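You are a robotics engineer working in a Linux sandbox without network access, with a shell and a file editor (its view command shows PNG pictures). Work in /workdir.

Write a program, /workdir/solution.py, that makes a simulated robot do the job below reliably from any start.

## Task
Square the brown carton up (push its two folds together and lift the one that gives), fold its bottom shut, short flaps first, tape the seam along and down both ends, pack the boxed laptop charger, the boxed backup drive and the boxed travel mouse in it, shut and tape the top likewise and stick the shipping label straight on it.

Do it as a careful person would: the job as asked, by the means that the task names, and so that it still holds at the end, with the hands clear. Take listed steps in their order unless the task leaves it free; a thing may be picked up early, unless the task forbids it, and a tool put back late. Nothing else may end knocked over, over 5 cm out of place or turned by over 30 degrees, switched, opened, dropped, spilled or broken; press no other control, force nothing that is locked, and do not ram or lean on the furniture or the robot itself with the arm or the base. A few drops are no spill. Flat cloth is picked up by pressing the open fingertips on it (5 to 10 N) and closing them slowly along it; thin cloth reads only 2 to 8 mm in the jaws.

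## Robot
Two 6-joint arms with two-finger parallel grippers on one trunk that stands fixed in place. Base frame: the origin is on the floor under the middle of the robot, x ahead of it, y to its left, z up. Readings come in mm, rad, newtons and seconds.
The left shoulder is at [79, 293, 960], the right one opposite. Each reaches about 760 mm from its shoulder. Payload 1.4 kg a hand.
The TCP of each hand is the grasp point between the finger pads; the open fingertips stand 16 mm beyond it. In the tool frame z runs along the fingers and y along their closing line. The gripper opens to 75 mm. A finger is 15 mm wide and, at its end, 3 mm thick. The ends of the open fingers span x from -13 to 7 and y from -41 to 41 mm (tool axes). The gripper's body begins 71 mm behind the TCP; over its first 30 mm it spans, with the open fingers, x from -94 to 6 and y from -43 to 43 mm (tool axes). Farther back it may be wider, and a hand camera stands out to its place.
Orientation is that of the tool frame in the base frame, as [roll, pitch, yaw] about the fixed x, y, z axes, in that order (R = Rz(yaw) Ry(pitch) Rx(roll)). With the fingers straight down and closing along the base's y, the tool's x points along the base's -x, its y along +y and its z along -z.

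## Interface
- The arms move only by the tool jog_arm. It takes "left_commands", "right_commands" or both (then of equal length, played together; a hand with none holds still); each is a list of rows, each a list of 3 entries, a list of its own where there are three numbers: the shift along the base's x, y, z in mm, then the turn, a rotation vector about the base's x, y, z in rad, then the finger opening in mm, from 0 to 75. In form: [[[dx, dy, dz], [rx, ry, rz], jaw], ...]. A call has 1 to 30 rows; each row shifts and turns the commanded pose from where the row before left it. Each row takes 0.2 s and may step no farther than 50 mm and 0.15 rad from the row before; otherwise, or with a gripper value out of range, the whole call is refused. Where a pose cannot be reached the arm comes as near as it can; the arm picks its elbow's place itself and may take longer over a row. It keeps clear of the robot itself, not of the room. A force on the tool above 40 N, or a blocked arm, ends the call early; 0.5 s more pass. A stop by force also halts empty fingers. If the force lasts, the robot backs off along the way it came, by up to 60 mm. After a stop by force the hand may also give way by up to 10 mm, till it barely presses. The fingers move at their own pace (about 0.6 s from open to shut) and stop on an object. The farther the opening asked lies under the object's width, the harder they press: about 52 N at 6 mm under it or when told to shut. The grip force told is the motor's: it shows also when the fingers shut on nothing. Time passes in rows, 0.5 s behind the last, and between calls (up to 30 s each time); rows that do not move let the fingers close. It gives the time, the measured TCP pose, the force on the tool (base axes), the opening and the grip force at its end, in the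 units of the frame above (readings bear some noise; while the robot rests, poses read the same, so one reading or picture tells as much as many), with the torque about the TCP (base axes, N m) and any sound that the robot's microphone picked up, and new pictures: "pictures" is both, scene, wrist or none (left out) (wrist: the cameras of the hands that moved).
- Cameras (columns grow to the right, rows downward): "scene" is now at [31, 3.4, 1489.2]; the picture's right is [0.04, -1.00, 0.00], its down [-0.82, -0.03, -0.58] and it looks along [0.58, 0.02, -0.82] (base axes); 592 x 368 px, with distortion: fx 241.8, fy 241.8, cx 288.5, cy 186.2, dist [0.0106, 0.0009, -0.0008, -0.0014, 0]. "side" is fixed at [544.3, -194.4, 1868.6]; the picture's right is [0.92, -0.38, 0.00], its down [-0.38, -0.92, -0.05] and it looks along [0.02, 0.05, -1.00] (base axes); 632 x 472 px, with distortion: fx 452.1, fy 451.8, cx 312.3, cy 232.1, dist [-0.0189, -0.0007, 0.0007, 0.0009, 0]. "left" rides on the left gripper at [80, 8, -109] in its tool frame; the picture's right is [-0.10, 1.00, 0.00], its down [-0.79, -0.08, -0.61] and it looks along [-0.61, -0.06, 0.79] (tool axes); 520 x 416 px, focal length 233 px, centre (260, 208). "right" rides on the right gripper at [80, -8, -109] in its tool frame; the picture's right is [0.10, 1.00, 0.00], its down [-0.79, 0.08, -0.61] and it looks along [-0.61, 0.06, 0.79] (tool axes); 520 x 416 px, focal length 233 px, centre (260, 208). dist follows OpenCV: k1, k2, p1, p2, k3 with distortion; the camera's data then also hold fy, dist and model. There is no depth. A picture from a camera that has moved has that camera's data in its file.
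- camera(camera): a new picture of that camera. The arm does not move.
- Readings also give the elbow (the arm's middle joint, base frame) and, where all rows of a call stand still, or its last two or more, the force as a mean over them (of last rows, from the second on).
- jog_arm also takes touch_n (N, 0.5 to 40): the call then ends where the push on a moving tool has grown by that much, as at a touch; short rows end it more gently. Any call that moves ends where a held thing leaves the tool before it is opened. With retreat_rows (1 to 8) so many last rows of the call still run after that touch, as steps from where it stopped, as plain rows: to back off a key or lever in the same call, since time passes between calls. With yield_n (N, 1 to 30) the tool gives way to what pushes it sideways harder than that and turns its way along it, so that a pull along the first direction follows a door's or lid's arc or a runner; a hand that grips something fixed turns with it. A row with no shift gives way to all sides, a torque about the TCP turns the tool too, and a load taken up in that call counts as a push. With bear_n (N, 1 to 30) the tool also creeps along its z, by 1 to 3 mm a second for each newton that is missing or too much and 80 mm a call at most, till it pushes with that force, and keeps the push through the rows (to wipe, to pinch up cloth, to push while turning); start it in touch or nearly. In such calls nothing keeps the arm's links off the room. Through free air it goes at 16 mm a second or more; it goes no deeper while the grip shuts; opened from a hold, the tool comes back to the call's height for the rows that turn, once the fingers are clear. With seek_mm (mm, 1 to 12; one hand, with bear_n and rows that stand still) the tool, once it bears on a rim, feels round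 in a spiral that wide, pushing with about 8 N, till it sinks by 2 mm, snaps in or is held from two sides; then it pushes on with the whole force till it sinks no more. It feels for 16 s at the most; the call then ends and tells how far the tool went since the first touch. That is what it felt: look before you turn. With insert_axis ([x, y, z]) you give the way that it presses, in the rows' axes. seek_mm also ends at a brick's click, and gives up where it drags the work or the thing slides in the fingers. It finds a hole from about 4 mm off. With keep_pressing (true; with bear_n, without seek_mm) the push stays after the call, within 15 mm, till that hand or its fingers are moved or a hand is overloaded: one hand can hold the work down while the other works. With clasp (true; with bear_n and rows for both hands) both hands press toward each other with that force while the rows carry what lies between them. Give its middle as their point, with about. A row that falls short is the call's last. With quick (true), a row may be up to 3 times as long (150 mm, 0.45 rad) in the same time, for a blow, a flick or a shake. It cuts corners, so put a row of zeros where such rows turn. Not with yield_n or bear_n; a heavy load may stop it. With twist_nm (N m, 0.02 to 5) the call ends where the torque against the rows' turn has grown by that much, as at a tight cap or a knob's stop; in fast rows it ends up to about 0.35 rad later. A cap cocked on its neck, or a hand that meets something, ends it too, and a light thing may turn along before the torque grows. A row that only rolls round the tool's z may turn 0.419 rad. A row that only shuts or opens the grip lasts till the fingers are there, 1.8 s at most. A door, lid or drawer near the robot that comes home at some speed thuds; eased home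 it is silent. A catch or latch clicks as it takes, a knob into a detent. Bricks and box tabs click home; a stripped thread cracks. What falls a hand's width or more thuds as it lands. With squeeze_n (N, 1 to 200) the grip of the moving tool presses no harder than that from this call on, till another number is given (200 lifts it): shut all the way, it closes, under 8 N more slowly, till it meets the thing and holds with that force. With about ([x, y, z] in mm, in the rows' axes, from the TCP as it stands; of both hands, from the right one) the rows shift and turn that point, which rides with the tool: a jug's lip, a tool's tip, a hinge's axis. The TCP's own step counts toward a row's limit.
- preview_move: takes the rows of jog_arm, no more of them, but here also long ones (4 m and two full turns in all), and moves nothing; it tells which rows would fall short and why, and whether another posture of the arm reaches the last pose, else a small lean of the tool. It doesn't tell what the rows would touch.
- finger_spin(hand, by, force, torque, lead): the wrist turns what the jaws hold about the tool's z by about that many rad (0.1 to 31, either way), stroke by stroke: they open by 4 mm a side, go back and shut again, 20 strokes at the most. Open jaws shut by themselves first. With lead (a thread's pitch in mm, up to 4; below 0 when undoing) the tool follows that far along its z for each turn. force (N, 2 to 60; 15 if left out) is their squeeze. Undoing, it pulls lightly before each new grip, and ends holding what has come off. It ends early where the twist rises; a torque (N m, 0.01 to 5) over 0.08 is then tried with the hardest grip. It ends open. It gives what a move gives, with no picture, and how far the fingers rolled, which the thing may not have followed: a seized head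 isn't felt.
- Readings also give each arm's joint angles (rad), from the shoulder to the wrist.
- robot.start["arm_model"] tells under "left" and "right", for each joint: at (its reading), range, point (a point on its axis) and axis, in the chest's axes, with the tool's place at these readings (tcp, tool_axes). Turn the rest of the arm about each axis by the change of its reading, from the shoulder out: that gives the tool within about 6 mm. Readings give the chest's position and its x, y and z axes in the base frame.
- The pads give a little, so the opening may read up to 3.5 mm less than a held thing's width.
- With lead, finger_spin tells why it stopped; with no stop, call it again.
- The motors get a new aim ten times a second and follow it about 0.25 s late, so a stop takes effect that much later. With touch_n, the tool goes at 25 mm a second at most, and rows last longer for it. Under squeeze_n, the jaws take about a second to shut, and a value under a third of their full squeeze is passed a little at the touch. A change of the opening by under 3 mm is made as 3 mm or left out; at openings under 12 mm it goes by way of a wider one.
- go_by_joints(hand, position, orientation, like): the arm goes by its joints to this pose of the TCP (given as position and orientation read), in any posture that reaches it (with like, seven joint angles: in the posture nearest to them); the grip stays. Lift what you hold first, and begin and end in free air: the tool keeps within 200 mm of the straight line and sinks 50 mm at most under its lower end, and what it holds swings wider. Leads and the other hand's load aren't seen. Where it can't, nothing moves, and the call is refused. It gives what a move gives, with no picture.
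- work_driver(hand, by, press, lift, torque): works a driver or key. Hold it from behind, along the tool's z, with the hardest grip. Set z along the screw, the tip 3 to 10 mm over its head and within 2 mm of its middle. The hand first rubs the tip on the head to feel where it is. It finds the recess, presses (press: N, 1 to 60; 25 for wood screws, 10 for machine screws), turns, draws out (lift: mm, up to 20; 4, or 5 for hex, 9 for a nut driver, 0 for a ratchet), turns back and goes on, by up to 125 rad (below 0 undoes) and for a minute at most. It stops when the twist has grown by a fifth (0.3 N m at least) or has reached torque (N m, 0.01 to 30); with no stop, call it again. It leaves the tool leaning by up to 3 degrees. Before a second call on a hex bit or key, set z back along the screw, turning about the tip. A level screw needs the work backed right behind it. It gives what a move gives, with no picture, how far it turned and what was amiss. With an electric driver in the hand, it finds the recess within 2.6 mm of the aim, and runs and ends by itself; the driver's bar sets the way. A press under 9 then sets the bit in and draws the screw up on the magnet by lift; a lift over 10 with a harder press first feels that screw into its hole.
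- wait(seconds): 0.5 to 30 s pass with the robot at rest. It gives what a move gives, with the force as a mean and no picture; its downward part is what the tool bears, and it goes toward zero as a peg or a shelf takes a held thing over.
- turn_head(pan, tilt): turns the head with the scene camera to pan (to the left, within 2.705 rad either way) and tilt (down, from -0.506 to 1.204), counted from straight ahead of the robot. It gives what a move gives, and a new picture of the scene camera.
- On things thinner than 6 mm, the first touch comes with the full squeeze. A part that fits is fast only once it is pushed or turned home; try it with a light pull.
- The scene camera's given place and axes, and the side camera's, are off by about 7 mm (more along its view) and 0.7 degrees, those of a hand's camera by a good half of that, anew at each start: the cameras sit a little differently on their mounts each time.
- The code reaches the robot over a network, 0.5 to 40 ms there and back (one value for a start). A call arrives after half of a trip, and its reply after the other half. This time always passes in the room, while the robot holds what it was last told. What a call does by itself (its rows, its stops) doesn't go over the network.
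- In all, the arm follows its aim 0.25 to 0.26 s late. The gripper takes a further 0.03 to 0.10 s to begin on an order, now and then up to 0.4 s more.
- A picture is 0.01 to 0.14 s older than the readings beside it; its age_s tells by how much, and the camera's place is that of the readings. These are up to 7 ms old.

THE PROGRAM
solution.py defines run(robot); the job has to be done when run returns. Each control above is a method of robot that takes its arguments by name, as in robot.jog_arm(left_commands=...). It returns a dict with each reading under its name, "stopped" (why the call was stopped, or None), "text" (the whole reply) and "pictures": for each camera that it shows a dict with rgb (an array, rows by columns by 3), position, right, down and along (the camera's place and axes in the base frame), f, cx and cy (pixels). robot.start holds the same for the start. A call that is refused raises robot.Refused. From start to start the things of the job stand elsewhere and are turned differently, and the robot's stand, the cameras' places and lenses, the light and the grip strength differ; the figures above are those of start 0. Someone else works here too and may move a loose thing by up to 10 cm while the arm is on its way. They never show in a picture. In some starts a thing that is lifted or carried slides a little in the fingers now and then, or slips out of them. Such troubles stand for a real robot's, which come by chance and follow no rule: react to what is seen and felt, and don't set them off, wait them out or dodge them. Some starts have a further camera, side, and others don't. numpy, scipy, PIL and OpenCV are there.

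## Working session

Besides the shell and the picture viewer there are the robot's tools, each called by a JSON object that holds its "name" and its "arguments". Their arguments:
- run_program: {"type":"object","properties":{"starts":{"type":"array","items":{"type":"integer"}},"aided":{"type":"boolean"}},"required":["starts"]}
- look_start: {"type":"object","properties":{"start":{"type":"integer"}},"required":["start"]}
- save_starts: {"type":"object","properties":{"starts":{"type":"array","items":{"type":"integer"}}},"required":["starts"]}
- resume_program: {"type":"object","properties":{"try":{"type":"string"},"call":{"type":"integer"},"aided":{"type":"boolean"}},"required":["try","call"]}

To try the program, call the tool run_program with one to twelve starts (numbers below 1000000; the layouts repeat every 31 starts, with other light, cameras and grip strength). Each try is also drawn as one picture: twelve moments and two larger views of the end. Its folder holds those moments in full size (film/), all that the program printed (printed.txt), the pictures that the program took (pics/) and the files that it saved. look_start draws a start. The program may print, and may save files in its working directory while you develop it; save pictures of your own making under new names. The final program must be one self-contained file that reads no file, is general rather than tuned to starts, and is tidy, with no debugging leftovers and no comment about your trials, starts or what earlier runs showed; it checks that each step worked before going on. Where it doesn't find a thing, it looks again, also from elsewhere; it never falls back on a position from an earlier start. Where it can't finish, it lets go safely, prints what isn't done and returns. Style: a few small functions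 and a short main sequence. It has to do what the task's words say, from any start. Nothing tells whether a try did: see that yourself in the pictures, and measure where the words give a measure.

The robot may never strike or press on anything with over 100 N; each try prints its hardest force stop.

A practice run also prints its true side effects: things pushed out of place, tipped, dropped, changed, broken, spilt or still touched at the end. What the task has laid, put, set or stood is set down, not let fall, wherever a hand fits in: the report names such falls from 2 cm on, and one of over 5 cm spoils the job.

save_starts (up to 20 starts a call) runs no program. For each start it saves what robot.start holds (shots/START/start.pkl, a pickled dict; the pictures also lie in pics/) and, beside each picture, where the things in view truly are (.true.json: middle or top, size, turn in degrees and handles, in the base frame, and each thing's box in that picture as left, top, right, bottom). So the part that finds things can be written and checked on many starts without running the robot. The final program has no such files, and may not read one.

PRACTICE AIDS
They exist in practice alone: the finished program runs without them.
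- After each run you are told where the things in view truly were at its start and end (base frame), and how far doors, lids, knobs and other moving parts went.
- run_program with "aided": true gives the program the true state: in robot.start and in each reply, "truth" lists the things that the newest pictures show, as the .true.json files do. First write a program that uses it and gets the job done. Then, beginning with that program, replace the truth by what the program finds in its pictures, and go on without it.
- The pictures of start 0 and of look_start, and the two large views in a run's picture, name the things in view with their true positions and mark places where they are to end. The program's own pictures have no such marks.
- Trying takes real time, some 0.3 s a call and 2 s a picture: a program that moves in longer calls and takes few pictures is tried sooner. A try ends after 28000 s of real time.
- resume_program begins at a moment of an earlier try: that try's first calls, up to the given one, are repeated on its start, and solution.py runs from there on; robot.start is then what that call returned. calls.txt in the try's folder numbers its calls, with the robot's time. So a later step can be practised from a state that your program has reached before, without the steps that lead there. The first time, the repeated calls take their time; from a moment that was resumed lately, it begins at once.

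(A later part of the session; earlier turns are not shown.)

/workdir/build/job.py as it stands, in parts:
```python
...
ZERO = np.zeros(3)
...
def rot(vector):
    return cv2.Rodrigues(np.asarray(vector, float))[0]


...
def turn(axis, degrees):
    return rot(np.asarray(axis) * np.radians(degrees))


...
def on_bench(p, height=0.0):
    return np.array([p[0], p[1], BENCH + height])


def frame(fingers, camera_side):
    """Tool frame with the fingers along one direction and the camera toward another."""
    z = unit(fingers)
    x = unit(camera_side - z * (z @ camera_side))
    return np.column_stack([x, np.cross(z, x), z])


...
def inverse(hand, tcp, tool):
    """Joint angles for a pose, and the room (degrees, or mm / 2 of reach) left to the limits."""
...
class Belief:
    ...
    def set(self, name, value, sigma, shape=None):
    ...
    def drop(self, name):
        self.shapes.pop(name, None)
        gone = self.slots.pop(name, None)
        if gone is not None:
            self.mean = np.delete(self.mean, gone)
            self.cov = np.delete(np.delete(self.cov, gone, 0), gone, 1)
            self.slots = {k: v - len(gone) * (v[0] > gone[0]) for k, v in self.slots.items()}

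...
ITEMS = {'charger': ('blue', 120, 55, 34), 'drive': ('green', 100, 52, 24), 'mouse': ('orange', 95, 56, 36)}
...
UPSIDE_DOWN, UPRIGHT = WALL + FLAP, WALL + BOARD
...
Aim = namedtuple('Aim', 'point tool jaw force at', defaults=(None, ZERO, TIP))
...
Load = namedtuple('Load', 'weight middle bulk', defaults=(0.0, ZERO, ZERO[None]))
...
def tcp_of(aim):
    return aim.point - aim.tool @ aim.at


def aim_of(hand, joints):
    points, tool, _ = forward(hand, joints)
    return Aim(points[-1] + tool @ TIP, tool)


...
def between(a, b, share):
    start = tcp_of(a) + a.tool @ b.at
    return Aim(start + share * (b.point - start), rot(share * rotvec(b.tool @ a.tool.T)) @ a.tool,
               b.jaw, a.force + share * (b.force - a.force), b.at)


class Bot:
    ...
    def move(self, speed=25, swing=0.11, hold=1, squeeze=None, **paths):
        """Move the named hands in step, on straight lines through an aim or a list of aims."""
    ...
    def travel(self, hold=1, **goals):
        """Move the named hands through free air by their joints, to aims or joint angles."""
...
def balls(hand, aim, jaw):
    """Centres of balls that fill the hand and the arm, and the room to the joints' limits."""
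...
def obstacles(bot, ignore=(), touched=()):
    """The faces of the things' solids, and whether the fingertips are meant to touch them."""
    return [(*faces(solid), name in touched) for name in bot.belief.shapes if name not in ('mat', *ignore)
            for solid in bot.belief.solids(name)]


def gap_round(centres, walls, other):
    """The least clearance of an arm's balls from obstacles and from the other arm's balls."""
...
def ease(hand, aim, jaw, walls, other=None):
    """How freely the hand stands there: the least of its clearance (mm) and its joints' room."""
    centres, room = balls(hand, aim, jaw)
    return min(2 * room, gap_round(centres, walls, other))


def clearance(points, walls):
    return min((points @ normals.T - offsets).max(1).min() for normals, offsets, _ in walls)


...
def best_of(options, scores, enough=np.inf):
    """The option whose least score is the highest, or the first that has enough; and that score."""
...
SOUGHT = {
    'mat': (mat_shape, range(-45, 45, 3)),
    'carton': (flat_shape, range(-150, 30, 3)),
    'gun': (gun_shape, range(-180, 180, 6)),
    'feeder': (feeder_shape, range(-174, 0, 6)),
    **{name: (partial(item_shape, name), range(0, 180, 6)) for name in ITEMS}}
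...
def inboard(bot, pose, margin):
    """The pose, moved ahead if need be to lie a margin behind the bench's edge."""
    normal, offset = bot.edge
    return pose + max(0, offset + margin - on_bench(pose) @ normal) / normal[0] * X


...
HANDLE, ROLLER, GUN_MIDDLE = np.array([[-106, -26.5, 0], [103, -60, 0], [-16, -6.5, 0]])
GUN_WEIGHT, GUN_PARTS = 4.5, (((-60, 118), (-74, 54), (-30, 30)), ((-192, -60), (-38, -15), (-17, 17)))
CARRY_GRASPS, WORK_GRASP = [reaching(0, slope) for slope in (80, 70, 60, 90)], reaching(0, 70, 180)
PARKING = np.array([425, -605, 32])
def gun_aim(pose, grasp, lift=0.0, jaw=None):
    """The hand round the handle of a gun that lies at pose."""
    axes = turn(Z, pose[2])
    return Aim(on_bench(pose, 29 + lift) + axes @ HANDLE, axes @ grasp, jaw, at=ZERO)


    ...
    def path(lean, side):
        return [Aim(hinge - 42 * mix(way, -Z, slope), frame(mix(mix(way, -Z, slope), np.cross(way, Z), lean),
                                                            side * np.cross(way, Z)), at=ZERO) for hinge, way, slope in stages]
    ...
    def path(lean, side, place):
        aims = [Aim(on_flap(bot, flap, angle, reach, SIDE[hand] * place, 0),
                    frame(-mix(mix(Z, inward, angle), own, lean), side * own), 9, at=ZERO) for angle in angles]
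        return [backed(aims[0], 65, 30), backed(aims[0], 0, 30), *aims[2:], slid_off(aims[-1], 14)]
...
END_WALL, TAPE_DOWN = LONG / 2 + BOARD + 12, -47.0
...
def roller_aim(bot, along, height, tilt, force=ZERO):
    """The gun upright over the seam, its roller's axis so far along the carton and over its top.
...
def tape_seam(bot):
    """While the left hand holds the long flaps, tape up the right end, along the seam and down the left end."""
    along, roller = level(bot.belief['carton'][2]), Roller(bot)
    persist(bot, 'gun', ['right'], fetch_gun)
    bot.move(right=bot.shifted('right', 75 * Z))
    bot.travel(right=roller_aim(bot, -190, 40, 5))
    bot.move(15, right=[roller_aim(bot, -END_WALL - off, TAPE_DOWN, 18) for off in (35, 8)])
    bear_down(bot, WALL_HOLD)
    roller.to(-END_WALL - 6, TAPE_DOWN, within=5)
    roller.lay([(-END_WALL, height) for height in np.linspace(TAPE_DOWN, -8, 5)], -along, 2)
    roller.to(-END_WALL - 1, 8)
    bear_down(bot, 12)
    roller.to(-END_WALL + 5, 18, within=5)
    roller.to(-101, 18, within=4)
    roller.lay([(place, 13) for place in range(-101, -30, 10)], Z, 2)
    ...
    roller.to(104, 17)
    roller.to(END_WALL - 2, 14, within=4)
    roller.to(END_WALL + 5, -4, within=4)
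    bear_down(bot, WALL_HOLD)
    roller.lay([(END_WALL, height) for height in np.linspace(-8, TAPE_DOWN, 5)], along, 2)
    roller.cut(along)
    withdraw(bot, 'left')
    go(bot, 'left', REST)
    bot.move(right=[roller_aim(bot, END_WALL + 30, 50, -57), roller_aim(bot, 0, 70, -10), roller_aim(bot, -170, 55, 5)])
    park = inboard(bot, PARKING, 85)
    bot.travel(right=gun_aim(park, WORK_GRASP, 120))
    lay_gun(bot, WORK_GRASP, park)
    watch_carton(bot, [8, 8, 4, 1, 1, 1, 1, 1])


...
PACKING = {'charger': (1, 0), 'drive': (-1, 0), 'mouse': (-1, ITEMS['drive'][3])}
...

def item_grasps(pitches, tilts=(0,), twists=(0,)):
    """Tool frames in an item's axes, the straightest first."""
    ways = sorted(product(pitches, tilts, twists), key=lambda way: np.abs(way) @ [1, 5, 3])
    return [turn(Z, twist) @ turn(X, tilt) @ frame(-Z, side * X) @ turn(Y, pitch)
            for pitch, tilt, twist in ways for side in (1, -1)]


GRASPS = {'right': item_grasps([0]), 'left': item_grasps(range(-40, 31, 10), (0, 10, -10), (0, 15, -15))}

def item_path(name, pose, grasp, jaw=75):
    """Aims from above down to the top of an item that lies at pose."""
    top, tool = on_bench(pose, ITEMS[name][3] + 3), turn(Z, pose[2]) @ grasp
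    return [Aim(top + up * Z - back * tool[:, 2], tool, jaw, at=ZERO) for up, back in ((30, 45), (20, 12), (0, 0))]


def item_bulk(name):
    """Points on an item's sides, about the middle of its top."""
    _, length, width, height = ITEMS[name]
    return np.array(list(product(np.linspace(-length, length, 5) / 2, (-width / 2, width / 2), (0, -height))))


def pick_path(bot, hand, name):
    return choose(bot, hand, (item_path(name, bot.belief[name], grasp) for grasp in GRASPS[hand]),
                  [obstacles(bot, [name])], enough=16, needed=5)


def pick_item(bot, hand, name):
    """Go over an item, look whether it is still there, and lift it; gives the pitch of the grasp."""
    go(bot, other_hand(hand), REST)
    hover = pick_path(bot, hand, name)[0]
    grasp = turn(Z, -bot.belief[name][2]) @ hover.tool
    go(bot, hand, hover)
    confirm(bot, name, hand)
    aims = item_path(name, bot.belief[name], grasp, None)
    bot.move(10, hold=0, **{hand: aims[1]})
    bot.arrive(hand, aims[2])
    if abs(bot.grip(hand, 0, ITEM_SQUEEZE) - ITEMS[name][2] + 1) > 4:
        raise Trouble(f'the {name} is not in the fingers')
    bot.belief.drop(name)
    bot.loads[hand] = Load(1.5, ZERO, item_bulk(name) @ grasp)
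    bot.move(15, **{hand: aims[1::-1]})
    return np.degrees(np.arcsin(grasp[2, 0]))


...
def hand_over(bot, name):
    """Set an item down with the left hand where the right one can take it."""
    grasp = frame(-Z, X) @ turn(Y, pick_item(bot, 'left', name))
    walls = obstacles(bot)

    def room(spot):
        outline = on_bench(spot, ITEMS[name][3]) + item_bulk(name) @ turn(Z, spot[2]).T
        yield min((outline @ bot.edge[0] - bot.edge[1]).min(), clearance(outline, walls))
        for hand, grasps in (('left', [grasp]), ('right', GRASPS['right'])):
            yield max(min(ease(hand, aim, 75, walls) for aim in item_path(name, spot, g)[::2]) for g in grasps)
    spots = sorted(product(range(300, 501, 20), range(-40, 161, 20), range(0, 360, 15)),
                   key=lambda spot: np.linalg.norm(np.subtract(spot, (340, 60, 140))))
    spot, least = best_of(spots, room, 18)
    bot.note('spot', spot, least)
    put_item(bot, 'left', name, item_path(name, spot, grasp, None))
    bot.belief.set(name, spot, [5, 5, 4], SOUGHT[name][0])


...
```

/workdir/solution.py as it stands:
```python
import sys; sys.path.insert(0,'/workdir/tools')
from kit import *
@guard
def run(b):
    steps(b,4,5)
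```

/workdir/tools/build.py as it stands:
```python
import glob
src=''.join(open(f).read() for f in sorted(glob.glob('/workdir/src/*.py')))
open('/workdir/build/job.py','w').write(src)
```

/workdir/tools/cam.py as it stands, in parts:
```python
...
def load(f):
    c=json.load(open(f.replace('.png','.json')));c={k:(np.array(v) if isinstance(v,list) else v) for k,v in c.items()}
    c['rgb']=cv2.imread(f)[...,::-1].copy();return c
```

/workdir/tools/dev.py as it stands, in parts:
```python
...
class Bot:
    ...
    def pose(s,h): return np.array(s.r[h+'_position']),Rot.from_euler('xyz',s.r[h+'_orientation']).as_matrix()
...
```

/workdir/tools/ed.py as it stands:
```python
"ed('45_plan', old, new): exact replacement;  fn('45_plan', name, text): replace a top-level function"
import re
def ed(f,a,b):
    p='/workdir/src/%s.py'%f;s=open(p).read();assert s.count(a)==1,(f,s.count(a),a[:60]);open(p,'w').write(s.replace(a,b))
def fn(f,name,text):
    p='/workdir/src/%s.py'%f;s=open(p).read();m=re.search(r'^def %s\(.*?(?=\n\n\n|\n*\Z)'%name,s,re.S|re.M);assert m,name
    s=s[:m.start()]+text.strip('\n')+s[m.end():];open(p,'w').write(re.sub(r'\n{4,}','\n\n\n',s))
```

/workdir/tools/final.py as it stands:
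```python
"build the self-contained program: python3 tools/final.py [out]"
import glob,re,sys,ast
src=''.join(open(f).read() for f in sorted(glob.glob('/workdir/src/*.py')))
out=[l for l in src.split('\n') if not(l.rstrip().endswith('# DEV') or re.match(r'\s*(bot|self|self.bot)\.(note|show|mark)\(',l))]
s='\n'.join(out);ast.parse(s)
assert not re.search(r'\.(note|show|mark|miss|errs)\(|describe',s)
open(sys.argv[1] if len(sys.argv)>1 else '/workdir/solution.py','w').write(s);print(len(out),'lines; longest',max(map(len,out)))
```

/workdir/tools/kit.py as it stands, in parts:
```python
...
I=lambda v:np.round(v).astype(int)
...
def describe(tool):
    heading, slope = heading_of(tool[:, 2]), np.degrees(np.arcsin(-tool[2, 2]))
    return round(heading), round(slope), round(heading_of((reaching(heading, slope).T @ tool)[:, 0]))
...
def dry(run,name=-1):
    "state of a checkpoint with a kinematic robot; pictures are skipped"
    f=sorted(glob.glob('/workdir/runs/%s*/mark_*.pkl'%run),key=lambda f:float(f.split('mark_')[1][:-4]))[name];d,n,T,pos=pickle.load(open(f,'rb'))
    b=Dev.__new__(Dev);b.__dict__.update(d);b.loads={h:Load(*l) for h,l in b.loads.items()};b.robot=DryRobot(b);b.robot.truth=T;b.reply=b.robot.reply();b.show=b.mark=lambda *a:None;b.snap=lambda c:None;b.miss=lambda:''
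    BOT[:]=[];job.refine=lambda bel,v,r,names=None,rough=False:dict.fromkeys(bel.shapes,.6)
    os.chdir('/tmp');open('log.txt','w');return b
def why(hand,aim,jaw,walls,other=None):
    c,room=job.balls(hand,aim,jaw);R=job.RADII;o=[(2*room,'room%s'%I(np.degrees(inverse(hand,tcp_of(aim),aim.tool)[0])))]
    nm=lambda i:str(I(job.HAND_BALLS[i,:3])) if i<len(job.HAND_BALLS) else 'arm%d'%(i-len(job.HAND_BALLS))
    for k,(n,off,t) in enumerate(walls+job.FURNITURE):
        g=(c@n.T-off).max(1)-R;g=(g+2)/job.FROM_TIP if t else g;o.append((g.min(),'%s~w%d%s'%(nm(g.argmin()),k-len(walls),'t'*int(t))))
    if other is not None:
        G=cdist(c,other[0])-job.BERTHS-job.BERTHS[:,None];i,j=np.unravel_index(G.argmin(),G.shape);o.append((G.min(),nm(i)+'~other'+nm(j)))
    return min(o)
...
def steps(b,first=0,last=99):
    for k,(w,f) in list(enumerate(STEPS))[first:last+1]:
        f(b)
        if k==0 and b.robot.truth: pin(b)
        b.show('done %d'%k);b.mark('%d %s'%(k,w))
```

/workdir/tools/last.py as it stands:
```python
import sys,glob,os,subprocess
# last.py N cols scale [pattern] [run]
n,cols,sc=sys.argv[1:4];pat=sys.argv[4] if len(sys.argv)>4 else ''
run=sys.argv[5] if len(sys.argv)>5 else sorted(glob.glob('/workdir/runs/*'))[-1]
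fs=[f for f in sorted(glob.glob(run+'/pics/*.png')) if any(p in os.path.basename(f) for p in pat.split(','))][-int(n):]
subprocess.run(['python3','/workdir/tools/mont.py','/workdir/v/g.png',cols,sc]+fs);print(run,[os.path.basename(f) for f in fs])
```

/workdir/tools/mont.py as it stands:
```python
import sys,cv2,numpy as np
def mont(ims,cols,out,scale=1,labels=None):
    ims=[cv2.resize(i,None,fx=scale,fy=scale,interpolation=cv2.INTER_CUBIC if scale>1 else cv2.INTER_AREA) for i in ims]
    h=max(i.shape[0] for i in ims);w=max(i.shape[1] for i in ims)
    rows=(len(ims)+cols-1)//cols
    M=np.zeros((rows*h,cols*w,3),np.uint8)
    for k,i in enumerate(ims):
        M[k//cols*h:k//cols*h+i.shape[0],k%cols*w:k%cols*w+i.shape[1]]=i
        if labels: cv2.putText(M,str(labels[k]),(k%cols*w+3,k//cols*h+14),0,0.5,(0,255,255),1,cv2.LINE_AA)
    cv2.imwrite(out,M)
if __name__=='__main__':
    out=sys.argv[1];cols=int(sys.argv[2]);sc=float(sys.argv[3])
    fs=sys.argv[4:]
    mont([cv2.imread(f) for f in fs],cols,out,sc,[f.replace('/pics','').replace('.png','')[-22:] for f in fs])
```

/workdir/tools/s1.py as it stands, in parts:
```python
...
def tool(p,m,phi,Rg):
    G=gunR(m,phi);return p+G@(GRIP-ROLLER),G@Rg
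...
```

```bash
cd /workdir && sed -n '/fit confirm gun/,$p' runs/109_start2/log.txt | sed -E 's/ +/ /g; s/\[ /[/g' | cut -c1-130 | awk 'NR>3' | head -90; python3 tools/last.py 109 3 1 2>&1 | tail -1; ls runs/109_start2/pics | tail -8
```

```text
take_gun:1088 451 r [344 -687 808] e [-2 1 -6] [0 1 0] F [-1 0 -5] g22 
tape_seam:1697 452 r [345 -688 885] e [-1 0 -4] [0 0 0] F [0 0 -5] g22 
tape_seam:1698 460 r [581 -316 951] e [-3 1 2] [0 0 -1] F [-1 0 -4] g22 !!-3
tape_seam:1699 463 r [540 -272 857] e [-5 -2 -5] [0 0 0] F [1 -1 -5] g22 
bear_down:1690 464 l [403 -134 906] e [1 0 -3] [0 0 0] F [1 -1 24] g45 
 # -126.5 -47.0 miss [0 -3 -3] [0 2 2] [0 0 0] [-3 1 -2]
 # -120.5 -47.0 miss [1 0 0] [0 1 2] [1 0 0] [-8 1 -4]
 # -120.5 -47.0 miss [3 0 1] [-2 1 2] [3 0 0] [-9 2 -3]
 # -120.5 -37.25 miss [1 0 -4] [-1 2 4] [3 0 0] [-6 0 -5]
 # -120.5 -27.5 miss [1 1 2] [-1 1 3] [4 0 0] [-3 0 -6]
 # -120.5 -17.75 miss [1 1 3] [0 1 1] [5 0 0] [-3 -1 -6]
 # -120.5 -8.0 miss [2 0 0] [-1 1 1] [6 0 0] [-3 -1 -6]
 # -120.5 -8.0 miss [-5 3 3] [3 -1 -1] [3 0 0] [-4 0 -4]
 # heard ['rip', 'rip']
 # -121.5 8 miss [0 0 0] [3 -1 -1] [3 0 0] [-2 0 -1]
bear_down:1690 475 l [407 -138 913] e [5 -5 4] [-1 -1 0] F [1 -1 15] g45 
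 # -115.5 18 miss [-2 0 -5] [4 -1 2] [3 0 0] [0 0 -5]
 # -115.5 18 miss [0 0 -3] [4 -1 4] [3 0 0] [0 -1 -5]
 # -101 18 miss [7 -3 2] [0 1 2] [3 0 0] [-3 1 -2]
 # -101 18 miss [3 -1 5] [-2 2 0] [3 0 0] [2 -1 -6]
 # -101 18 miss [3 0 3] [-4 1 -2] [3 0 0] [0 0 -3]
 # -101 18 miss [3 0 0] [-6 2 -2] [3 0 0] [3 -1 -6]
 # -101 13 miss [-1 -1 4] [-6 2 -2] [3 0 3] [1 -1 -1]
 # -101 13 miss [-2 0 0] [-5 2 0] [3 0 3] [1 -1 -1]
 # -91 13 miss [-3 1 0] [-3 1 0] [3 0 3] [-3 1 6]
 # -81 13 miss [-3 1 1] [-1 1 0] [3 0 3] [-2 0 4]
 # -71 13 miss [-1 0 0] [0 1 0] [3 0 3] [-2 0 6]
 # -61 13 miss [-1 2 0] [0 0 0] [3 0 4] [-2 1 5]
 # -51 13 miss [-1 2 0] [1 -2 0] [3 0 4] [-3 0 4]
 # -41 13 miss [-3 0 2] [2 -2 -1] [3 0 5] [-2 0 3]
 # -31 13 miss [2 -2 0] [1 0 0] [3 0 5] [-2 1 2]
 # -31 13 miss [2 -4 0] [0 2 0] [3 0 5] [1 0 -5]
 # heard ['rip', 'rip', 'rip', 'rip', 'rip']
 # ease left 5 (-90, 30, -90)
withdraw:1453 494 l [396 -87 972] e [4 0 -2] [0 0 0] F [0 0 -1] g45 
hold_besi:1684 498 l [472 -96 918] e [-2 -2 -1] [1 0 0] F [0 0 0] g0 
hold_besi:1685 499 l [472 -96 909] e [-2 -2 0] [1 0 0] F [-1 0 0] g0 
bear_down:1690 500 l [474 -95 906] e [0 -2 -3] [0 0 0] F [0 0 11] g0 
 # -30 13 miss [2 -4 0] [-1 4 0] [3 0 5] [1 -1 -3]
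 # -30 13 miss [2 -1 0] [-2 5 0] [3 0 5] [1 -1 2]
 # -20 13 miss [-1 1 2] [-2 4 -1] [3 0 6] [-1 1 3]
 # -10 13 miss [0 2 1] [-2 3 0] [3 0 7] [-1 1 3]
 # 0 13 miss [2 0 -1] [-3 3 0] [3 0 6] [-2 1 2]
 # 10 13 miss [6 2 1] [-7 2 -1] [3 0 7] [0 0 4]
 # 20 13 miss [-1 1 0] [-6 1 0] [3 0 7] [0 1 3]
 # 30 13 miss [1 1 1] [-6 1 0] [3 0 7] [1 1 3]
 # 40 13 miss [3 0 -1] [-8 1 0] [3 0 6] [-1 1 2]
 # 50 13 miss [-5 0 -1] [-5 1 1] [3 0 6] [1 0 3]
 # 60 13 miss [-2 -2 -2] [-4 2 1] [3 0 5] [1 0 4]
 # 70 13 miss [-1 -3 -1] [-4 4 1] [3 0 4] [-1 -1 1]
 # 80 13 miss [-4 -1 -2] [-1 4 1] [3 0 3] [1 0 1]
 # 90 13 miss [-3 -2 -3] [1 6 2] [3 0 1] [0 -2 2]
 # 100 13 miss [1 0 -2] [0 6 1] [3 0 0] [-1 -1 1]
 # 100 13 miss [0 1 1] [0 5 0] [3 0 0] [0 -1 -2]
 # heard ['rip', 'rip', 'rip', 'rip', 'rip', 'rip', 'rip']
 # 104 17 miss [3 5 0] [-1 2 -1] [3 0 0] [0 -1 -4]
 # 118.5 14 miss [1 4 3] [-2 -1 -2] [3 0 0] [-3 -1 -4]
 # 118.5 14 miss [3 3 1] [-3 -3 -3] [3 0 0] [0 1 -4]
 # 118.5 14 miss [0 1 -1] [-3 -3 -3] [3 0 0] [1 2 -3]
 # 125.5 -4 miss [3 0 -1] [-5 -3 -2] [3 0 0] [1 0 -3]
bear_down:1690 525 l [473 -94 901] e [-1 -1 -8] [1 1 0] F [0 0 26] g0 
 # 120.5 -8.0 miss [5 -1 -1] [-3 -2 -1] [6 0 0] [3 0 -4]
 # 120.5 -8.0 miss [1 -3 0] [-1 0 -1] [7 0 0] [4 1 -4]
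 # 120.5 -17.75 miss [0 -3 2] [0 1 -3] [7 0 0] [6 0 -3]
 # 120.5 -27.5 miss [0 -2 0] [0 2 -3] [7 0 0] [5 0 -3]
 # 120.5 -37.25 miss [-1 -1 1] [0 3 -3] [7 0 0] [6 1 -3]
 # 120.5 -47.0 miss [0 1 0] [0 2 -4] [7 0 0] [6 -1 -2]
 # 120.5 -47.0 miss [1 1 0] [0 1 -4] [7 0 0] [5 0 -3]
 # heard ['rip', 'rip', 'rip']
cut:1666 533 r [384 -73 865] e [2 0 7] [0 -2 -1] F [-5 6 -4] g22 
cut:1666 534 r [386 -75 866] e [5 -2 8] [0 -2 -2] F [-4 6 -4] g22 
 ~ heard: snap
cut:1666 535 r [387 -75 866] e [5 -2 8] [0 -2 -2] F [-5 5 -3] g22 
cut:1668 536 r [359 -44 854] e [-4 6 -4] [0 1 1] F [0 -2 -4] g22 
withdraw:1453 538 l [475 -46 961] e [2 0 -6] [1 0 1] F [-1 -1 0] g0 
go:887 543 l [442 295 1333] e [2 -5 -4] [-1 1 -1] F [0 1 0] g0 
tape_seam:1718 547 r [573 -301 965] e [2 1 1] [0 0 -1] F [-2 0 -5] g22 !!-1
tape_seam:1720 555 r [347 -681 892] e [-2 3 3] [0 -1 0] F [0 -1 -4] g22 
lay_gun:1093 557 r [348 -680 821] e [-1 4 7] [0 -1 0] F [0 0 -3] g22 
lay_gun:1094 559 r [349 -681 777] e [0 3 7] [0 -1 0] F [0 0 -3] g22 
lay_gun:1096 560 r [346 -683 770] e [-3 1 1] [0 0 0] F [0 1 1] g22 
lay_gun:1097 562 r [346 -683 770] e [-3 0 1] [0 0 0] F [0 0 0] g60 
lay_gun:1099 564 r [345 -679 848] e [-4 5 -6] [0 0 0] F [0 1 -1] g60 
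go:887 565 l [442 296 1333] e [3 -4 -5] [0 1 0] F [0 0 0] g0 
go:887 571 r [437 -297 1336] e [-2 3 -1] [1 1 1] F [0 0 1] g60 
 # ease left 25 (-60, 55, 0)
go:887 574 l [391 -50 1049] e [1 0 0] [0 -1 1] F [-1 0 -1] g75 
 # ease right 25 (43, 55, 0)
go:887 577 r [357 -265 1052] e [-2 2 3] [0 -1 -1] F [0 0 0] g75 
watch:1014 578 l [391 -51 1049] e [0 -1 1] [0 0 1] F [-1 1 -1] g75 
/workdir/runs/109_start2 ['226_scene.png', '227_left.png', '228_right.png', '238_side.png', '241_scene.png', '242_left.png', '243_right.png', '247_side.png', '249_scene.png', '250_left.png', '251_right.png', '256_side.png', '260_side.png', '263_scene.png', '264_left.png', '265_right.png', '267_side.png', '271_side.png', '274_scene.png', '275_right.png', '363_scene.png', '367_left.png', '368_right.png', '369_side.png']
363_scene.json
363_scene.png
367_left.json
367_left.png
368_right.json
368_right.png
369_side.json
369_side.png
```

```bash
cd /workdir && ls runs/109_start2/film; cd runs/109_start2; python3 ../../tools/mont.py ../../v/a.png 2 1 $(ls film/* | tail -4 | head -3) pics/369_side.png
```

```text
00_0s.png
01_30s.png
02_61s.png
03_95s.png
04_133s.png
05_173s.png
06_226s.png
07_284s.png
08_357s.png
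09_404s.png
10_498s.png
11_580s.png
```

View /workdir/v/a.png

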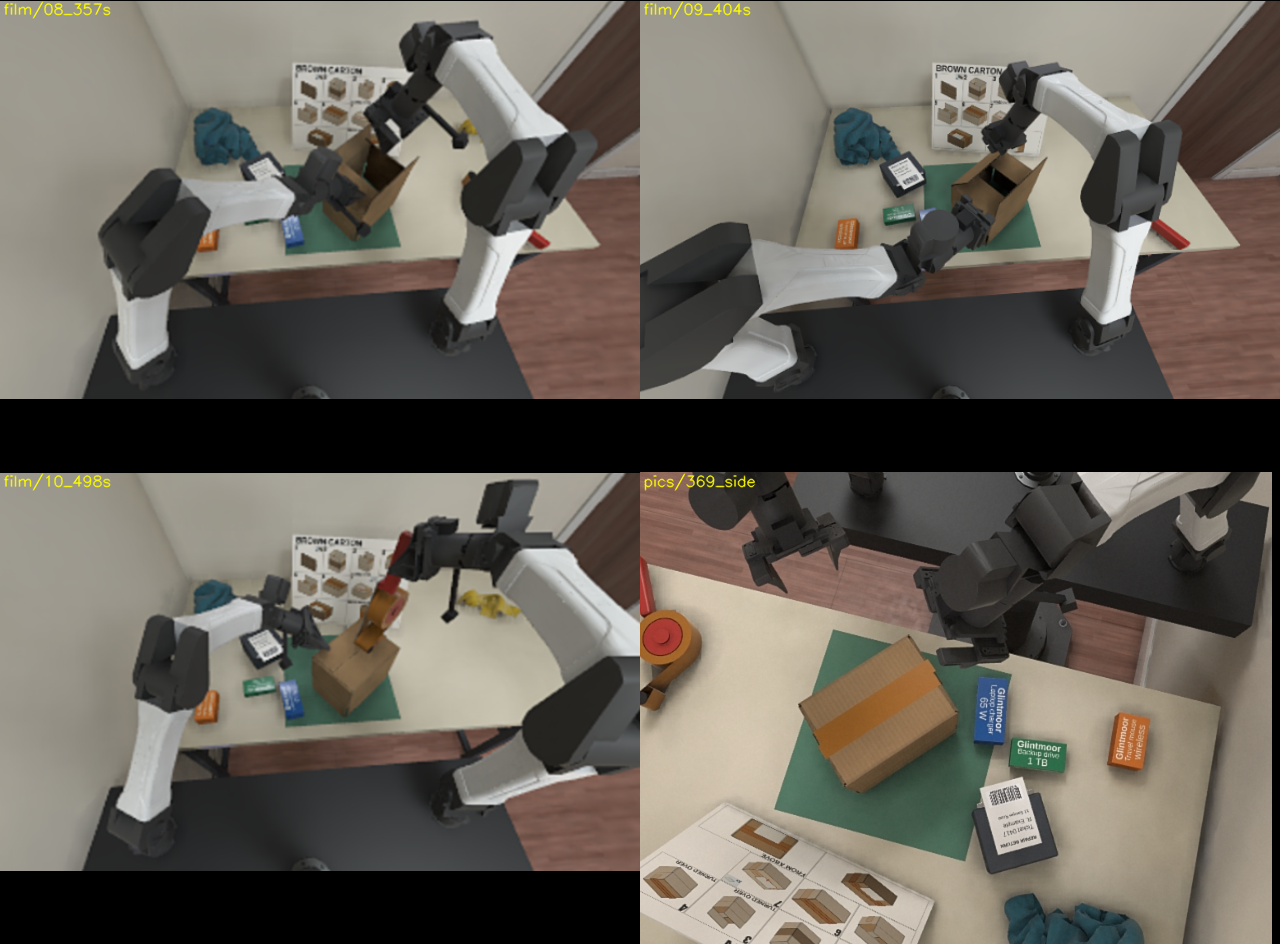

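```bash
cd /workdir && cat > /tmp/t1.py <<'EOF'
import sys; sys.path.insert(0,'/workdir/tools')
from kit import *
for run,k in (('109_start2',0),('108_start13',10)):
    b=dry(run,k);b.belief.drop('gun');print(b.belief['carton'])
    bulk = np.vstack([list(product(*[np.linspace(*p,5) for p in part])) for part in GUN_PARTS]);L=(bulk - HANDLE) @ WORK_GRASP
    walls=obstacles(b);park=inboard(b,PARKING,85)
    def cl(a): return clearance(tcp_of(a)+L@a.tool.T,walls),gap_round(balls('right',a,22)[0],walls,None)
    def J(a): return inverse('right',tcp_of(a),a.tool)[0]
    for a,c in ((gun_aim(park,WORK_GRASP,120),roller_aim(b,-190,40,5)),(roller_aim(b,-170,55,5),gun_aim(park,WORK_GRASP,120))):
        print(I(np.array([cl(aim_of('right',q)) for q in np.linspace(J(a),J(c),14)]).T))
    P=[roller_aim(b,END_WALL+30,-47,-57),roller_aim(b, END_WALL + 30, 50, -57), roller_aim(b, 0, 70, -10), roller_aim(b, -170, 55, 5)]
    print(I(np.array([cl(between(a,c,s)) for a,c in zip(P,P[1:]) for s in np.linspace(0,1,6)]).T))
EOF
python3 /tmp/t1.py; grep -E "> done (4|5|9|10)" runs/108_start{13,0}/log.txt | cut -c9-70
```

```text
[ 462.2 -171.4  130.    -1.9   90.    90.    90.    90. ]
[[163 131  94  72  60  53  41  39  29  27  25  25  42  61]
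 [ 58  58  58  58  58  58  58  58  58  58  58  58  58  58]]
[[ 46  34  29  27  27  31  35  39  51  58  70  93 130 163]
 [ 58  58  58  58  58  58  58  58  58  58  58  58  58  58]]
[[  1   6  19  22  36  36  36  34  38  42  47  53  53  50  48  46  43  47]
 [-27 -27 -27 -27 -27 -27 -27   3  34  58  58  58  58  58  58  58  58  58]]
[ 453.  -168.2  129.4    1.8   90.    90.    90.    90. ]
[[160 126  91  68  60  49  43  38  33  33  30  30  40  65]
 [ 58  58  58  58  58  58  58  58  58  58  58  58  58  58]]
[[ 47  36  34  32  29  32  39  39  48  56  66  90 126 160]
 [ 58  58  58  58  58  58  58  58  58  58  58  58  58  58]]
[[  1   6  19  22  36  36  36  34  38  42  47  53  53  50  48  46  43  47]
 [-33 -33 -33 -33 -33 -33 -33  -2  29  58  58  58  58  58  58  58  58  58]]
_start13/log.txt:   > done 4 [ 401 -213  861] yaw -53.0 tilt 9
_start13/log.txt:   > done 5 [ 402 -203  861] yaw -51.0 tilt 9
_start13/log.txt:   > done 9 [ 512 -114  787] yaw -50.0 tilt 9
_start13/log.txt:   > done 10 [ 513 -106  787] yaw -52.0 tilt 
_start0/log.txt:   > done 4 [ 403 -225  861] yaw -52.0 tilt 90
_start0/log.txt:   > done 5 [ 402 -211  861] yaw -50.0 tilt 90
```

```bash
cd /workdir && cat > /tmp/t1.py <<'EOF'
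import sys; sys.path.insert(0,'/workdir/tools')
from kit import *
for run,k in (('109_start2',0),('108_start13',10)):
    b=dry(run,k);b.belief.drop('gun')
    bulk = np.vstack([list(product(*[np.linspace(*p,5) for p in part])) for part in GUN_PARTS]);L=(bulk - HANDLE) @ WORK_GRASP
    walls=obstacles(b);park=inboard(b,PARKING,85)
    def cl(a): return clearance(tcp_of(a)+L@a.tool.T,walls),(tcp_of(a)+L@a.tool.T)[:,2].min()-740
    def J(a): return inverse('right',tcp_of(a),a.tool)[0]
    P=gun_aim(park,WORK_GRASP,120)
    print(why('right',roller_aim(b,END_WALL+30,-47,-57),22,walls))
    for a in [(END_WALL+30,60,-57),(END_WALL+30,90,-57),(60,80,-40),(0,80,-30),(-100,80,-20),(-170,75,-10),(-210,70,-10),(-210,40,-10),(-210,40,0)]:
        A=roller_aim(b,*a);print(a,round(inverse('right',tcp_of(A),A.tool)[1]),I(np.array([cl(aim_of('right',q)) for q in np.linspace(J(A),J(P),14)]).T[0]))
EOF
python3 /tmp/t1.py
```

```text
(np.float64(-27.488475810012105), 'arm3~w3')
(150.5, 60, -57) 30 [ 41   3  -1  -1  -1  -1  -2  -1  -1  -1   0  38  84 163]
(150.5, 90, -57) 30 [ 70  25   1  -2  -1  -1  -1  -1  -1  -1   0  38  84 163]
(60, 80, -40) 60 [ 60  21  -1  -1  -1  -1  -1  -1  -1  -1  12  45  93 163]
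(0, 80, -30) 66 [ 60  25  -1   0  -1  -2  -2  -1   0   5  30  52 102 163]
(-100, 80, -20) 48 [ 61  30   9  -1  -1  -2  -1   1  18  30  47  66 114 163]
(-170, 75, -10) 17 [ 58  37  24  14  14  15  18  28  37  52  66  78 122 163]
(-210, 70, -10) 7 [ 89  66  41  22  21  24  28  36  45  59  71  83 124 163]
(-210, 40, -10) 18 [ 82  65  39  20  12  13  23  27  44  58  70  81 123 163]
(-210, 40, 0) -1 [ 85  63  41  25  27  31  36  45  51  63  73  92 130 163]
(np.float64(-32.96981881183959), 'arm3~w3')
(150.5, 60, -57) 28 [ 41   5  -1  -2  -2  -1  -2  -1  -1  -1   2  34  86 160]
(150.5, 90, -57) 28 [ 70  30  -1  -2  -2  -2  -1   1  -1  -1   1  35  85 160]
(60, 80, -40) 50 [ 60  28  -1  -2  -1  -1   0   0  -1  -1  17  39  93 160]
(0, 80, -30) 53 [ 60  32  11  -2  -2  -1  -1  -1   0  14  30  50 101 160]
(-100, 80, -20) 61 [ 61  37  21  11   4   9  11  13  26  35  52  69 112 160]
(-170, 75, -10) 45 [ 58  40  30  27  24  26  27  34  43  50  60  79 120 160]
(-210, 70, -10) 37 [ 89  61  37  32  30  32  37  39  51  56  65  82 121 160]
(-210, 40, -10) 42 [ 82  61  33  18  20  23  31  36  50  54  65  82 121 160]
(-210, 40, 0) 26 [ 87  59  33  30  30  37  36  47  52  60  68  89 125 160]
```

```bash
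cd /workdir && cat > /tmp/t1.py <<'EOF'
import sys; sys.path.insert(0,'/workdir/tools')
from kit import *
for run,k in (('109_start2',0),('108_start13',10)):
    b=dry(run,k);b.belief.drop('gun')
    bulk = np.vstack([list(product(*[np.linspace(*p,5) for p in part])) for part in GUN_PARTS]);L=(bulk - HANDLE) @ WORK_GRASP
    walls=obstacles(b);park=inboard(b,PARKING,85)
    def cl(a): return clearance(tcp_of(a)+L@a.tool.T,walls),(tcp_of(a)+L@a.tool.T)[:,2].min()-740,(tcp_of(a)+L@a.tool.T)[:,0].max()
    def J(a): return inverse('right',tcp_of(a),a.tool)[0]
    P=gun_aim(park,WORK_GRASP,120)
    for a in [(-150,65,-5),(-190,40,5)]:
        A=roller_aim(b,*a);V=J(A)-[.35,0,0,0,0,0];print(a,round(inverse('right',tcp_of(A),A.tool)[1]),I(np.array([cl(aim_of('right',q)) for q in np.r_[np.linspace(J(A),V,5),np.linspace(V,J(P),10)]]).T))
EOF
python3 /tmp/t1.py
```

```text
(-150, 65, -5) 18 [[ 49  61  90 112 136 136  91  72  55  52  64  74  89 113 163]
 [218 218 218 218 218 218 168 131 113 112 120 131 138 134 119]
 [655 648 637 621 600 600 563 549 534 523 519 543 562 572 564]]
(-190, 40, 5) -3 [[ 61  94 123 148 169 169 121  93  78  73  87  94  97 123 163]
 [180 180 180 180 180 180 136 113 107 113 125 136 142 133 119]
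 [685 674 659 639 615 615 576 562 541 531 531 552 568 574 564]]
(-150, 65, -5) 43 [[ 49  57  84 104 126 126  86  62  55  59  70  77  83 109 160]
 [145 145 145 145 145 145 105  77  68  75  91 110 124 128 119]
 [644 637 626 610 591 591 553 540 526 516 514 539 560 570 564]]
(-190, 40, 5) 24 [[ 65  94 121 144 164 164 111  83  70  74  82  87  90 117 160]
 [111 111 111 111 111 111  74  57  59  72  92 112 126 125 119]
 [678 667 652 632 608 608 567 551 530 520 523 545 563 571 564]]
```

```bash
cd /workdir && cat > /tmp/e4.py <<'EOF'
import sys; sys.path.insert(0,'/workdir/tools')
from ed import *
ed('66_tape',"""    bot.travel(right=roller_aim(bot, -190, 40, 5))
""","""    start = roller_aim(bot, -190, 40, 5)
    aside = inverse('right', tcp_of(start), start.tool)[0] - [0.35, 0, 0, 0, 0, 0]
    bot.travel(hold=0, right=aside)
    bot.travel(right=start)
""")
ed('66_tape',"""    bot.move(right=[roller_aim(bot, END_WALL + 30, 50, -57), roller_aim(bot, 0, 70, -10), roller_aim(bot, -170, 55, 5)])
""","""    bot.move(right=[roller_aim(bot, *stop) for stop in ((END_WALL + 30, 60, -57), (0, 75, -10), (-150, 70, -5))])
    bot.travel(hold=0, right=aside)
""")
EOF
python3 /tmp/e4.py; python3 tools/build.py; cat tools/g7.py; cat tools/layouts.py | head -20
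```

```text
import sys; sys.path.insert(0,'/workdir/tools')
from kit import *
L=pickle.load(open('/workdir/tools/layouts.pkl','rb'))
explain(10)
for k in range(31):
    b=dry('035')
    for n in ITEMS:b.belief.drop(n)
    b.belief.set('carton',[462,-170,130,0,90,90,90,90],[1]*8,partial(box_shape,UPRIGHT));b.belief.set('feeder',L[k]['feeder'],[1]*3,feeder_shape);b.travel(left=REST,right=REST)
    print(k,I(L[k]['feeder']),end='');g=label_grasp(b)
stick_label(b,g) if 0 else 0
import sys;sys.path.insert(0,'/workdir/tools')
from off import *
import json
def truth(s):
    T={}
    for f in glob.glob('/workdir/shots/%d/pics/*.true.json'%s):
        d=json.load(open(f));d=d if isinstance(d,list) else d.get('things',d)
        for t in d:T[t['name']]=t
    return T
if __name__=='__main__':
    ims=[];out={}
    for s in range(31):
        st=pickle.load(open('/workdir/shots/%d/start.pkl'%s,'rb'));v=View('scene',st['pictures']['scene']);v.classify(v.bench_colour());T=truth(s)
        mat=search([v],mat_shape,0,range(-48,48,2))[0];out[s]=dict(mat=mat,**truths(T),T=T)
        x,y=np.meshgrid(np.arange(1000,100,-5),np.arange(600,-950,-5),indexing='ij');img=np.clip(v.sample(v.rgb,np.dstack([x,y,0*x+740])),0,255).astype(np.uint8)
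        px=lambda p:I(np.c_[(600-p[:,1])/5,(1000-p[:,0])/5]).astype(np.int32)
        for n in SOUGHT:
            if n in out[s]:
                for so in SOUGHT[n][0](out[s][n])[:1 if n=='mat' else 9]:cv2.polylines(img,[cv2.convexHull(px(so.corners))],True,(255,255,0) if n!='mat' else(0,255,255))
        for h in HANDS:cv2.circle(img,tuple(px(np.array([[110,300*SIDE[h],0]]))[0].tolist()),3,(255,0,0),-1)
```

```bash
cd /workdir && cat > tools/g10.py <<'EOF'
"pick feasibility over all layouts"
import sys; sys.path.insert(0,'/workdir/tools')
from kit import *
L=pickle.load(open('/workdir/tools/layouts.pkl','rb'))
def best(b,hand,name):
    W=obstacles(b,[name]);pose=b.belief[name]
    p,l=best_of((item_path(name,pose,g) for g in GRASPS[hand]),lambda P:(ease(hand,a,75,W) for a in P[::-1]),20)
    return l,p,W
for k in eval(sys.argv[1]):
    b=dry('108_start2',2);b.belief.drop('gun')
    for n in ITEMS:b.belief.set(n,L[k][n],[1]*3,SOUGHT[n][0])
    b.belief.set('carton',[455,-165,132,0,0,0,0,-8],[1]*8,partial(box_shape,UPRIGHT));b.belief.set('feeder',L[k]['feeder'],[1]*3,feeder_shape)
    o=''
    for n in PACKING:
        r=best(b,'right',n)[0];l,p,W=best(b,'left',n);o+=' %s R%d L%d'%(n[0],r,l)
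        if max(r,l)<12:o+=' <<%s %s %s>>'%(I(L[k][n]),describe(p[0].tool),min(why('left',a,75,W) for a in p)[1])
        b.belief.drop(n)
    print(k,o)
EOF
python3 tools/g10.py "range(31)"
```

```text
0  c R-51 L20 d R-48 L1 <<[509  51  73] (-122, 80, 0) [  3   9 -12]~w-1>> m R-139 L20
1  c R-88 L20 d R-96 L20 m R-150 L20
2  c R0 L20 d R-40 L13 m R-131 L20
3  c R-63 L20 d R-85 L20 m R-177 L20
4  c R-13 L20 d R13 L20 m R-114 L20
5  c R17 L20 d R-36 L19 m R-112 L20
6  c R-55 L20 d R-95 L10 <<[515 175  75] (77, 59, -161) [  3   9 -12]~w-1>> m R-211 L20
7  c R-6 L20 d R-28 L15 m R-81 L20
8  c R-8 L20 d R-45 L20 m R-127 L20
9  c R-37 L20 d R-64 L18 m R-94 L20
10  c R20 L20 d R-57 L20 m R-91 L20
11  c R-15 L20 d R-83 L16 m R-89 L20
12  c R-54 L20 d R-83 L20 m R-206 L20
13  c R7 L14 d R-34 L20 m R-117 L20
14  c R-3 L20 d R-30 L20 m R-88 L20
15  c R5 L20 d R-59 L20 m R-137 L20
16  c R-54 L20 d R-17 L20 m R-128 L20
17  c R-31 L20 d R-110 L20 m R-74 L20
18  c R-14 L14 d R-79 L19 m R-119 L20
19  c R-12 L20 d R-68 L0 <<[479 106  70] (-78, 59, -161) [  3  -9 -12]~w-1>> m R-117 L20
20  c R-5 L20 d R-77 L20 m R-122 L20
21  c R19 L20 d R-99 L16 m R-106 L20
22  c R-99 L20 d R-78 L0 <<[570  31  54] (-94, 59, 19) room[ 21  77  14  79  60 -90]>> m R-178 L20
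23  c R-26 L20 d R-96 L20 m R-123 L20
24  c R-51 L20 d R-59 L20 m R-205 L20
25  c R-31 L20 d R-147 L20 m R-103 L20
26  c R-26 L20 d R-86 L8 <<[542 112 -84] (-84, 70, -180) [  3  -3 -12]~w-1>> m R-140 L20
27  c R-50 L17 d R-79 L20 m R-103 L20
28  c R-39 L20 d R-91 L20 m R-202 L20
29  c R-15 L20 d R-79 L20 m R-179 L20
30  c R20 L20 d R-63 L3 <<[ 470  136 -105] (-64, 68, -153) [-76  20 -56]~w-11>> m R-111 L20
```

```bash
cd /workdir && cat > /tmp/e5.py <<'EOF'
import sys; sys.path.insert(0,'/workdir/tools')
from ed import *
ed('70_pack',"""

def item_grasps(""","""Grasp = namedtuple('Grasp', 'axes at')
Grasp.__doc__ = "The tool frame in an item's axes, and the middle of the item's top in the tool frame."


def item_grasps(""")
fn('70_pack','item_grasps','''
def item_grasps(pitches=(0,), tilts=(0,), twists=(0,), offsets=(0,)):
    """Grasps across an item's width, the straightest first."""
    ways = sorted(product(pitches, tilts, twists, offsets), key=lambda way: np.abs(way) @ [1, 5, 3, 2])
    return [Grasp(axes, offset * axes[0]) for pitch, tilt, twist, offset in ways for side in (1, -1)
            for axes in [turn(Z, twist) @ turn(X, tilt) @ frame(-Z, side * X) @ turn(Y, pitch)]]
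''')
ed('70_pack',"GRASPS = {'right': item_grasps([0]), 'left': item_grasps(range(-40, 31, 10), (0, 10, -10), (0, 15, -15))}",
"GRASPS = {'right': item_grasps(), 'left': item_grasps(range(-40, 31, 10), (0, 10, -10), (0, 12, -12), (0, 24, -24))}")
fn('70_pack','item_path','''
def item_path(name, pose, grasp, opened=True):
    """Aims from above down to the top of an item that lies at pose."""
    top, tool = on_bench(pose, ITEMS[name][3] + 3), turn(Z, pose[2]) @ grasp.axes
    jaw = min(75, ITEMS[name][2] + 16 + 30 * np.sqrt(1 - grasp.axes[1, 1] ** 2)) if opened else None
    return [Aim(top + up * Z - back * tool[:, 2], tool, jaw, at=grasp.at) for up, back in ((30, 45), (20, 12), (0, 0))]
''')
ed('70_pack',"enough=16, needed=5)","enough=14, needed=5 if hand == 'right' else -3)")
ed('70_pack',"gives the pitch of the grasp.","gives the grasp once the fingers have straightened it.")
ed('70_pack',"grasp = turn(Z, -bot.belief[name][2]) @ hover.tool","grasp = Grasp(turn(Z, -bot.belief[name][2]) @ hover.tool, hover.at)")
ed('70_pack',"aims = item_path(name, bot.belief[name], grasp, None)","aims = item_path(name, bot.belief[name], grasp, False)")
ed('70_pack',"Load(1.5, ZERO, item_bulk(name) @ grasp)","Load(1.5, grasp.at, item_bulk(name) @ grasp.axes + grasp.at)")
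ed('70_pack',"    return np.degrees(np.arcsin(grasp[2, 0]))","    return Grasp(frame(-Z, X) @ rot(np.arcsin(grasp.axes[2, 0]) * Y), grasp.at * [1, 0, 1])")
ed('70_pack',"""    grasp = frame(-Z, X) @ turn(Y, pick_item(bot, 'left', name))
    walls = obstacles(bot)
""","""    grasp, walls = pick_item(bot, 'left', name), obstacles(bot)
""")
ed('70_pack',"item_path(name, spot, grasp, None))","item_path(name, spot, grasp, False))")
EOF
python3 /tmp/e5.py; python3 tools/build.py; sed -i 's/ease(hand,a,75,W)/ease(hand,a,a.jaw,W)/; s/why(.left.,a,75,W)/why("left",a,a.jaw,W)/' tools/g10.py; time python3 tools/g10.py "[0,2,6,19,22,26,30]"
```

```text
0  c R-51 L20 d R-48 L2 <<[509  51  73] (-93, 68, 27) [  3   4 -41]~w-1>> m R-139 L20
2  c R2 L20 d R-40 L20 m R-131 L20
6  c R-55 L20 d R-95 L15 m R-211 L20
19  c R-12 L20 d R-68 L2 <<[479 106  70] (-65, 76, -135) [-16  -9 -12]~w-2>> m R-117 L20
22  c R-99 L20 d R-78 L0 <<[570  31  54] (-97, 59, 19) [-21   4   3]~w-1>> m R-178 L20
26  c R-26 L20 d R-86 L14 m R-140 L20
30  c R20 L20 d R-63 L4 <<[ 470  136 -105] (-81, 49, 15) [-23  13 -27]~w-2>> m R-111 L20
real	0m1.829s
user	0m1.946s
sys	0m0.050s
```

```bash
cd /workdir; tools/sol <<'EOF'
steps(b)
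EOF
```

```text
(no output)
```

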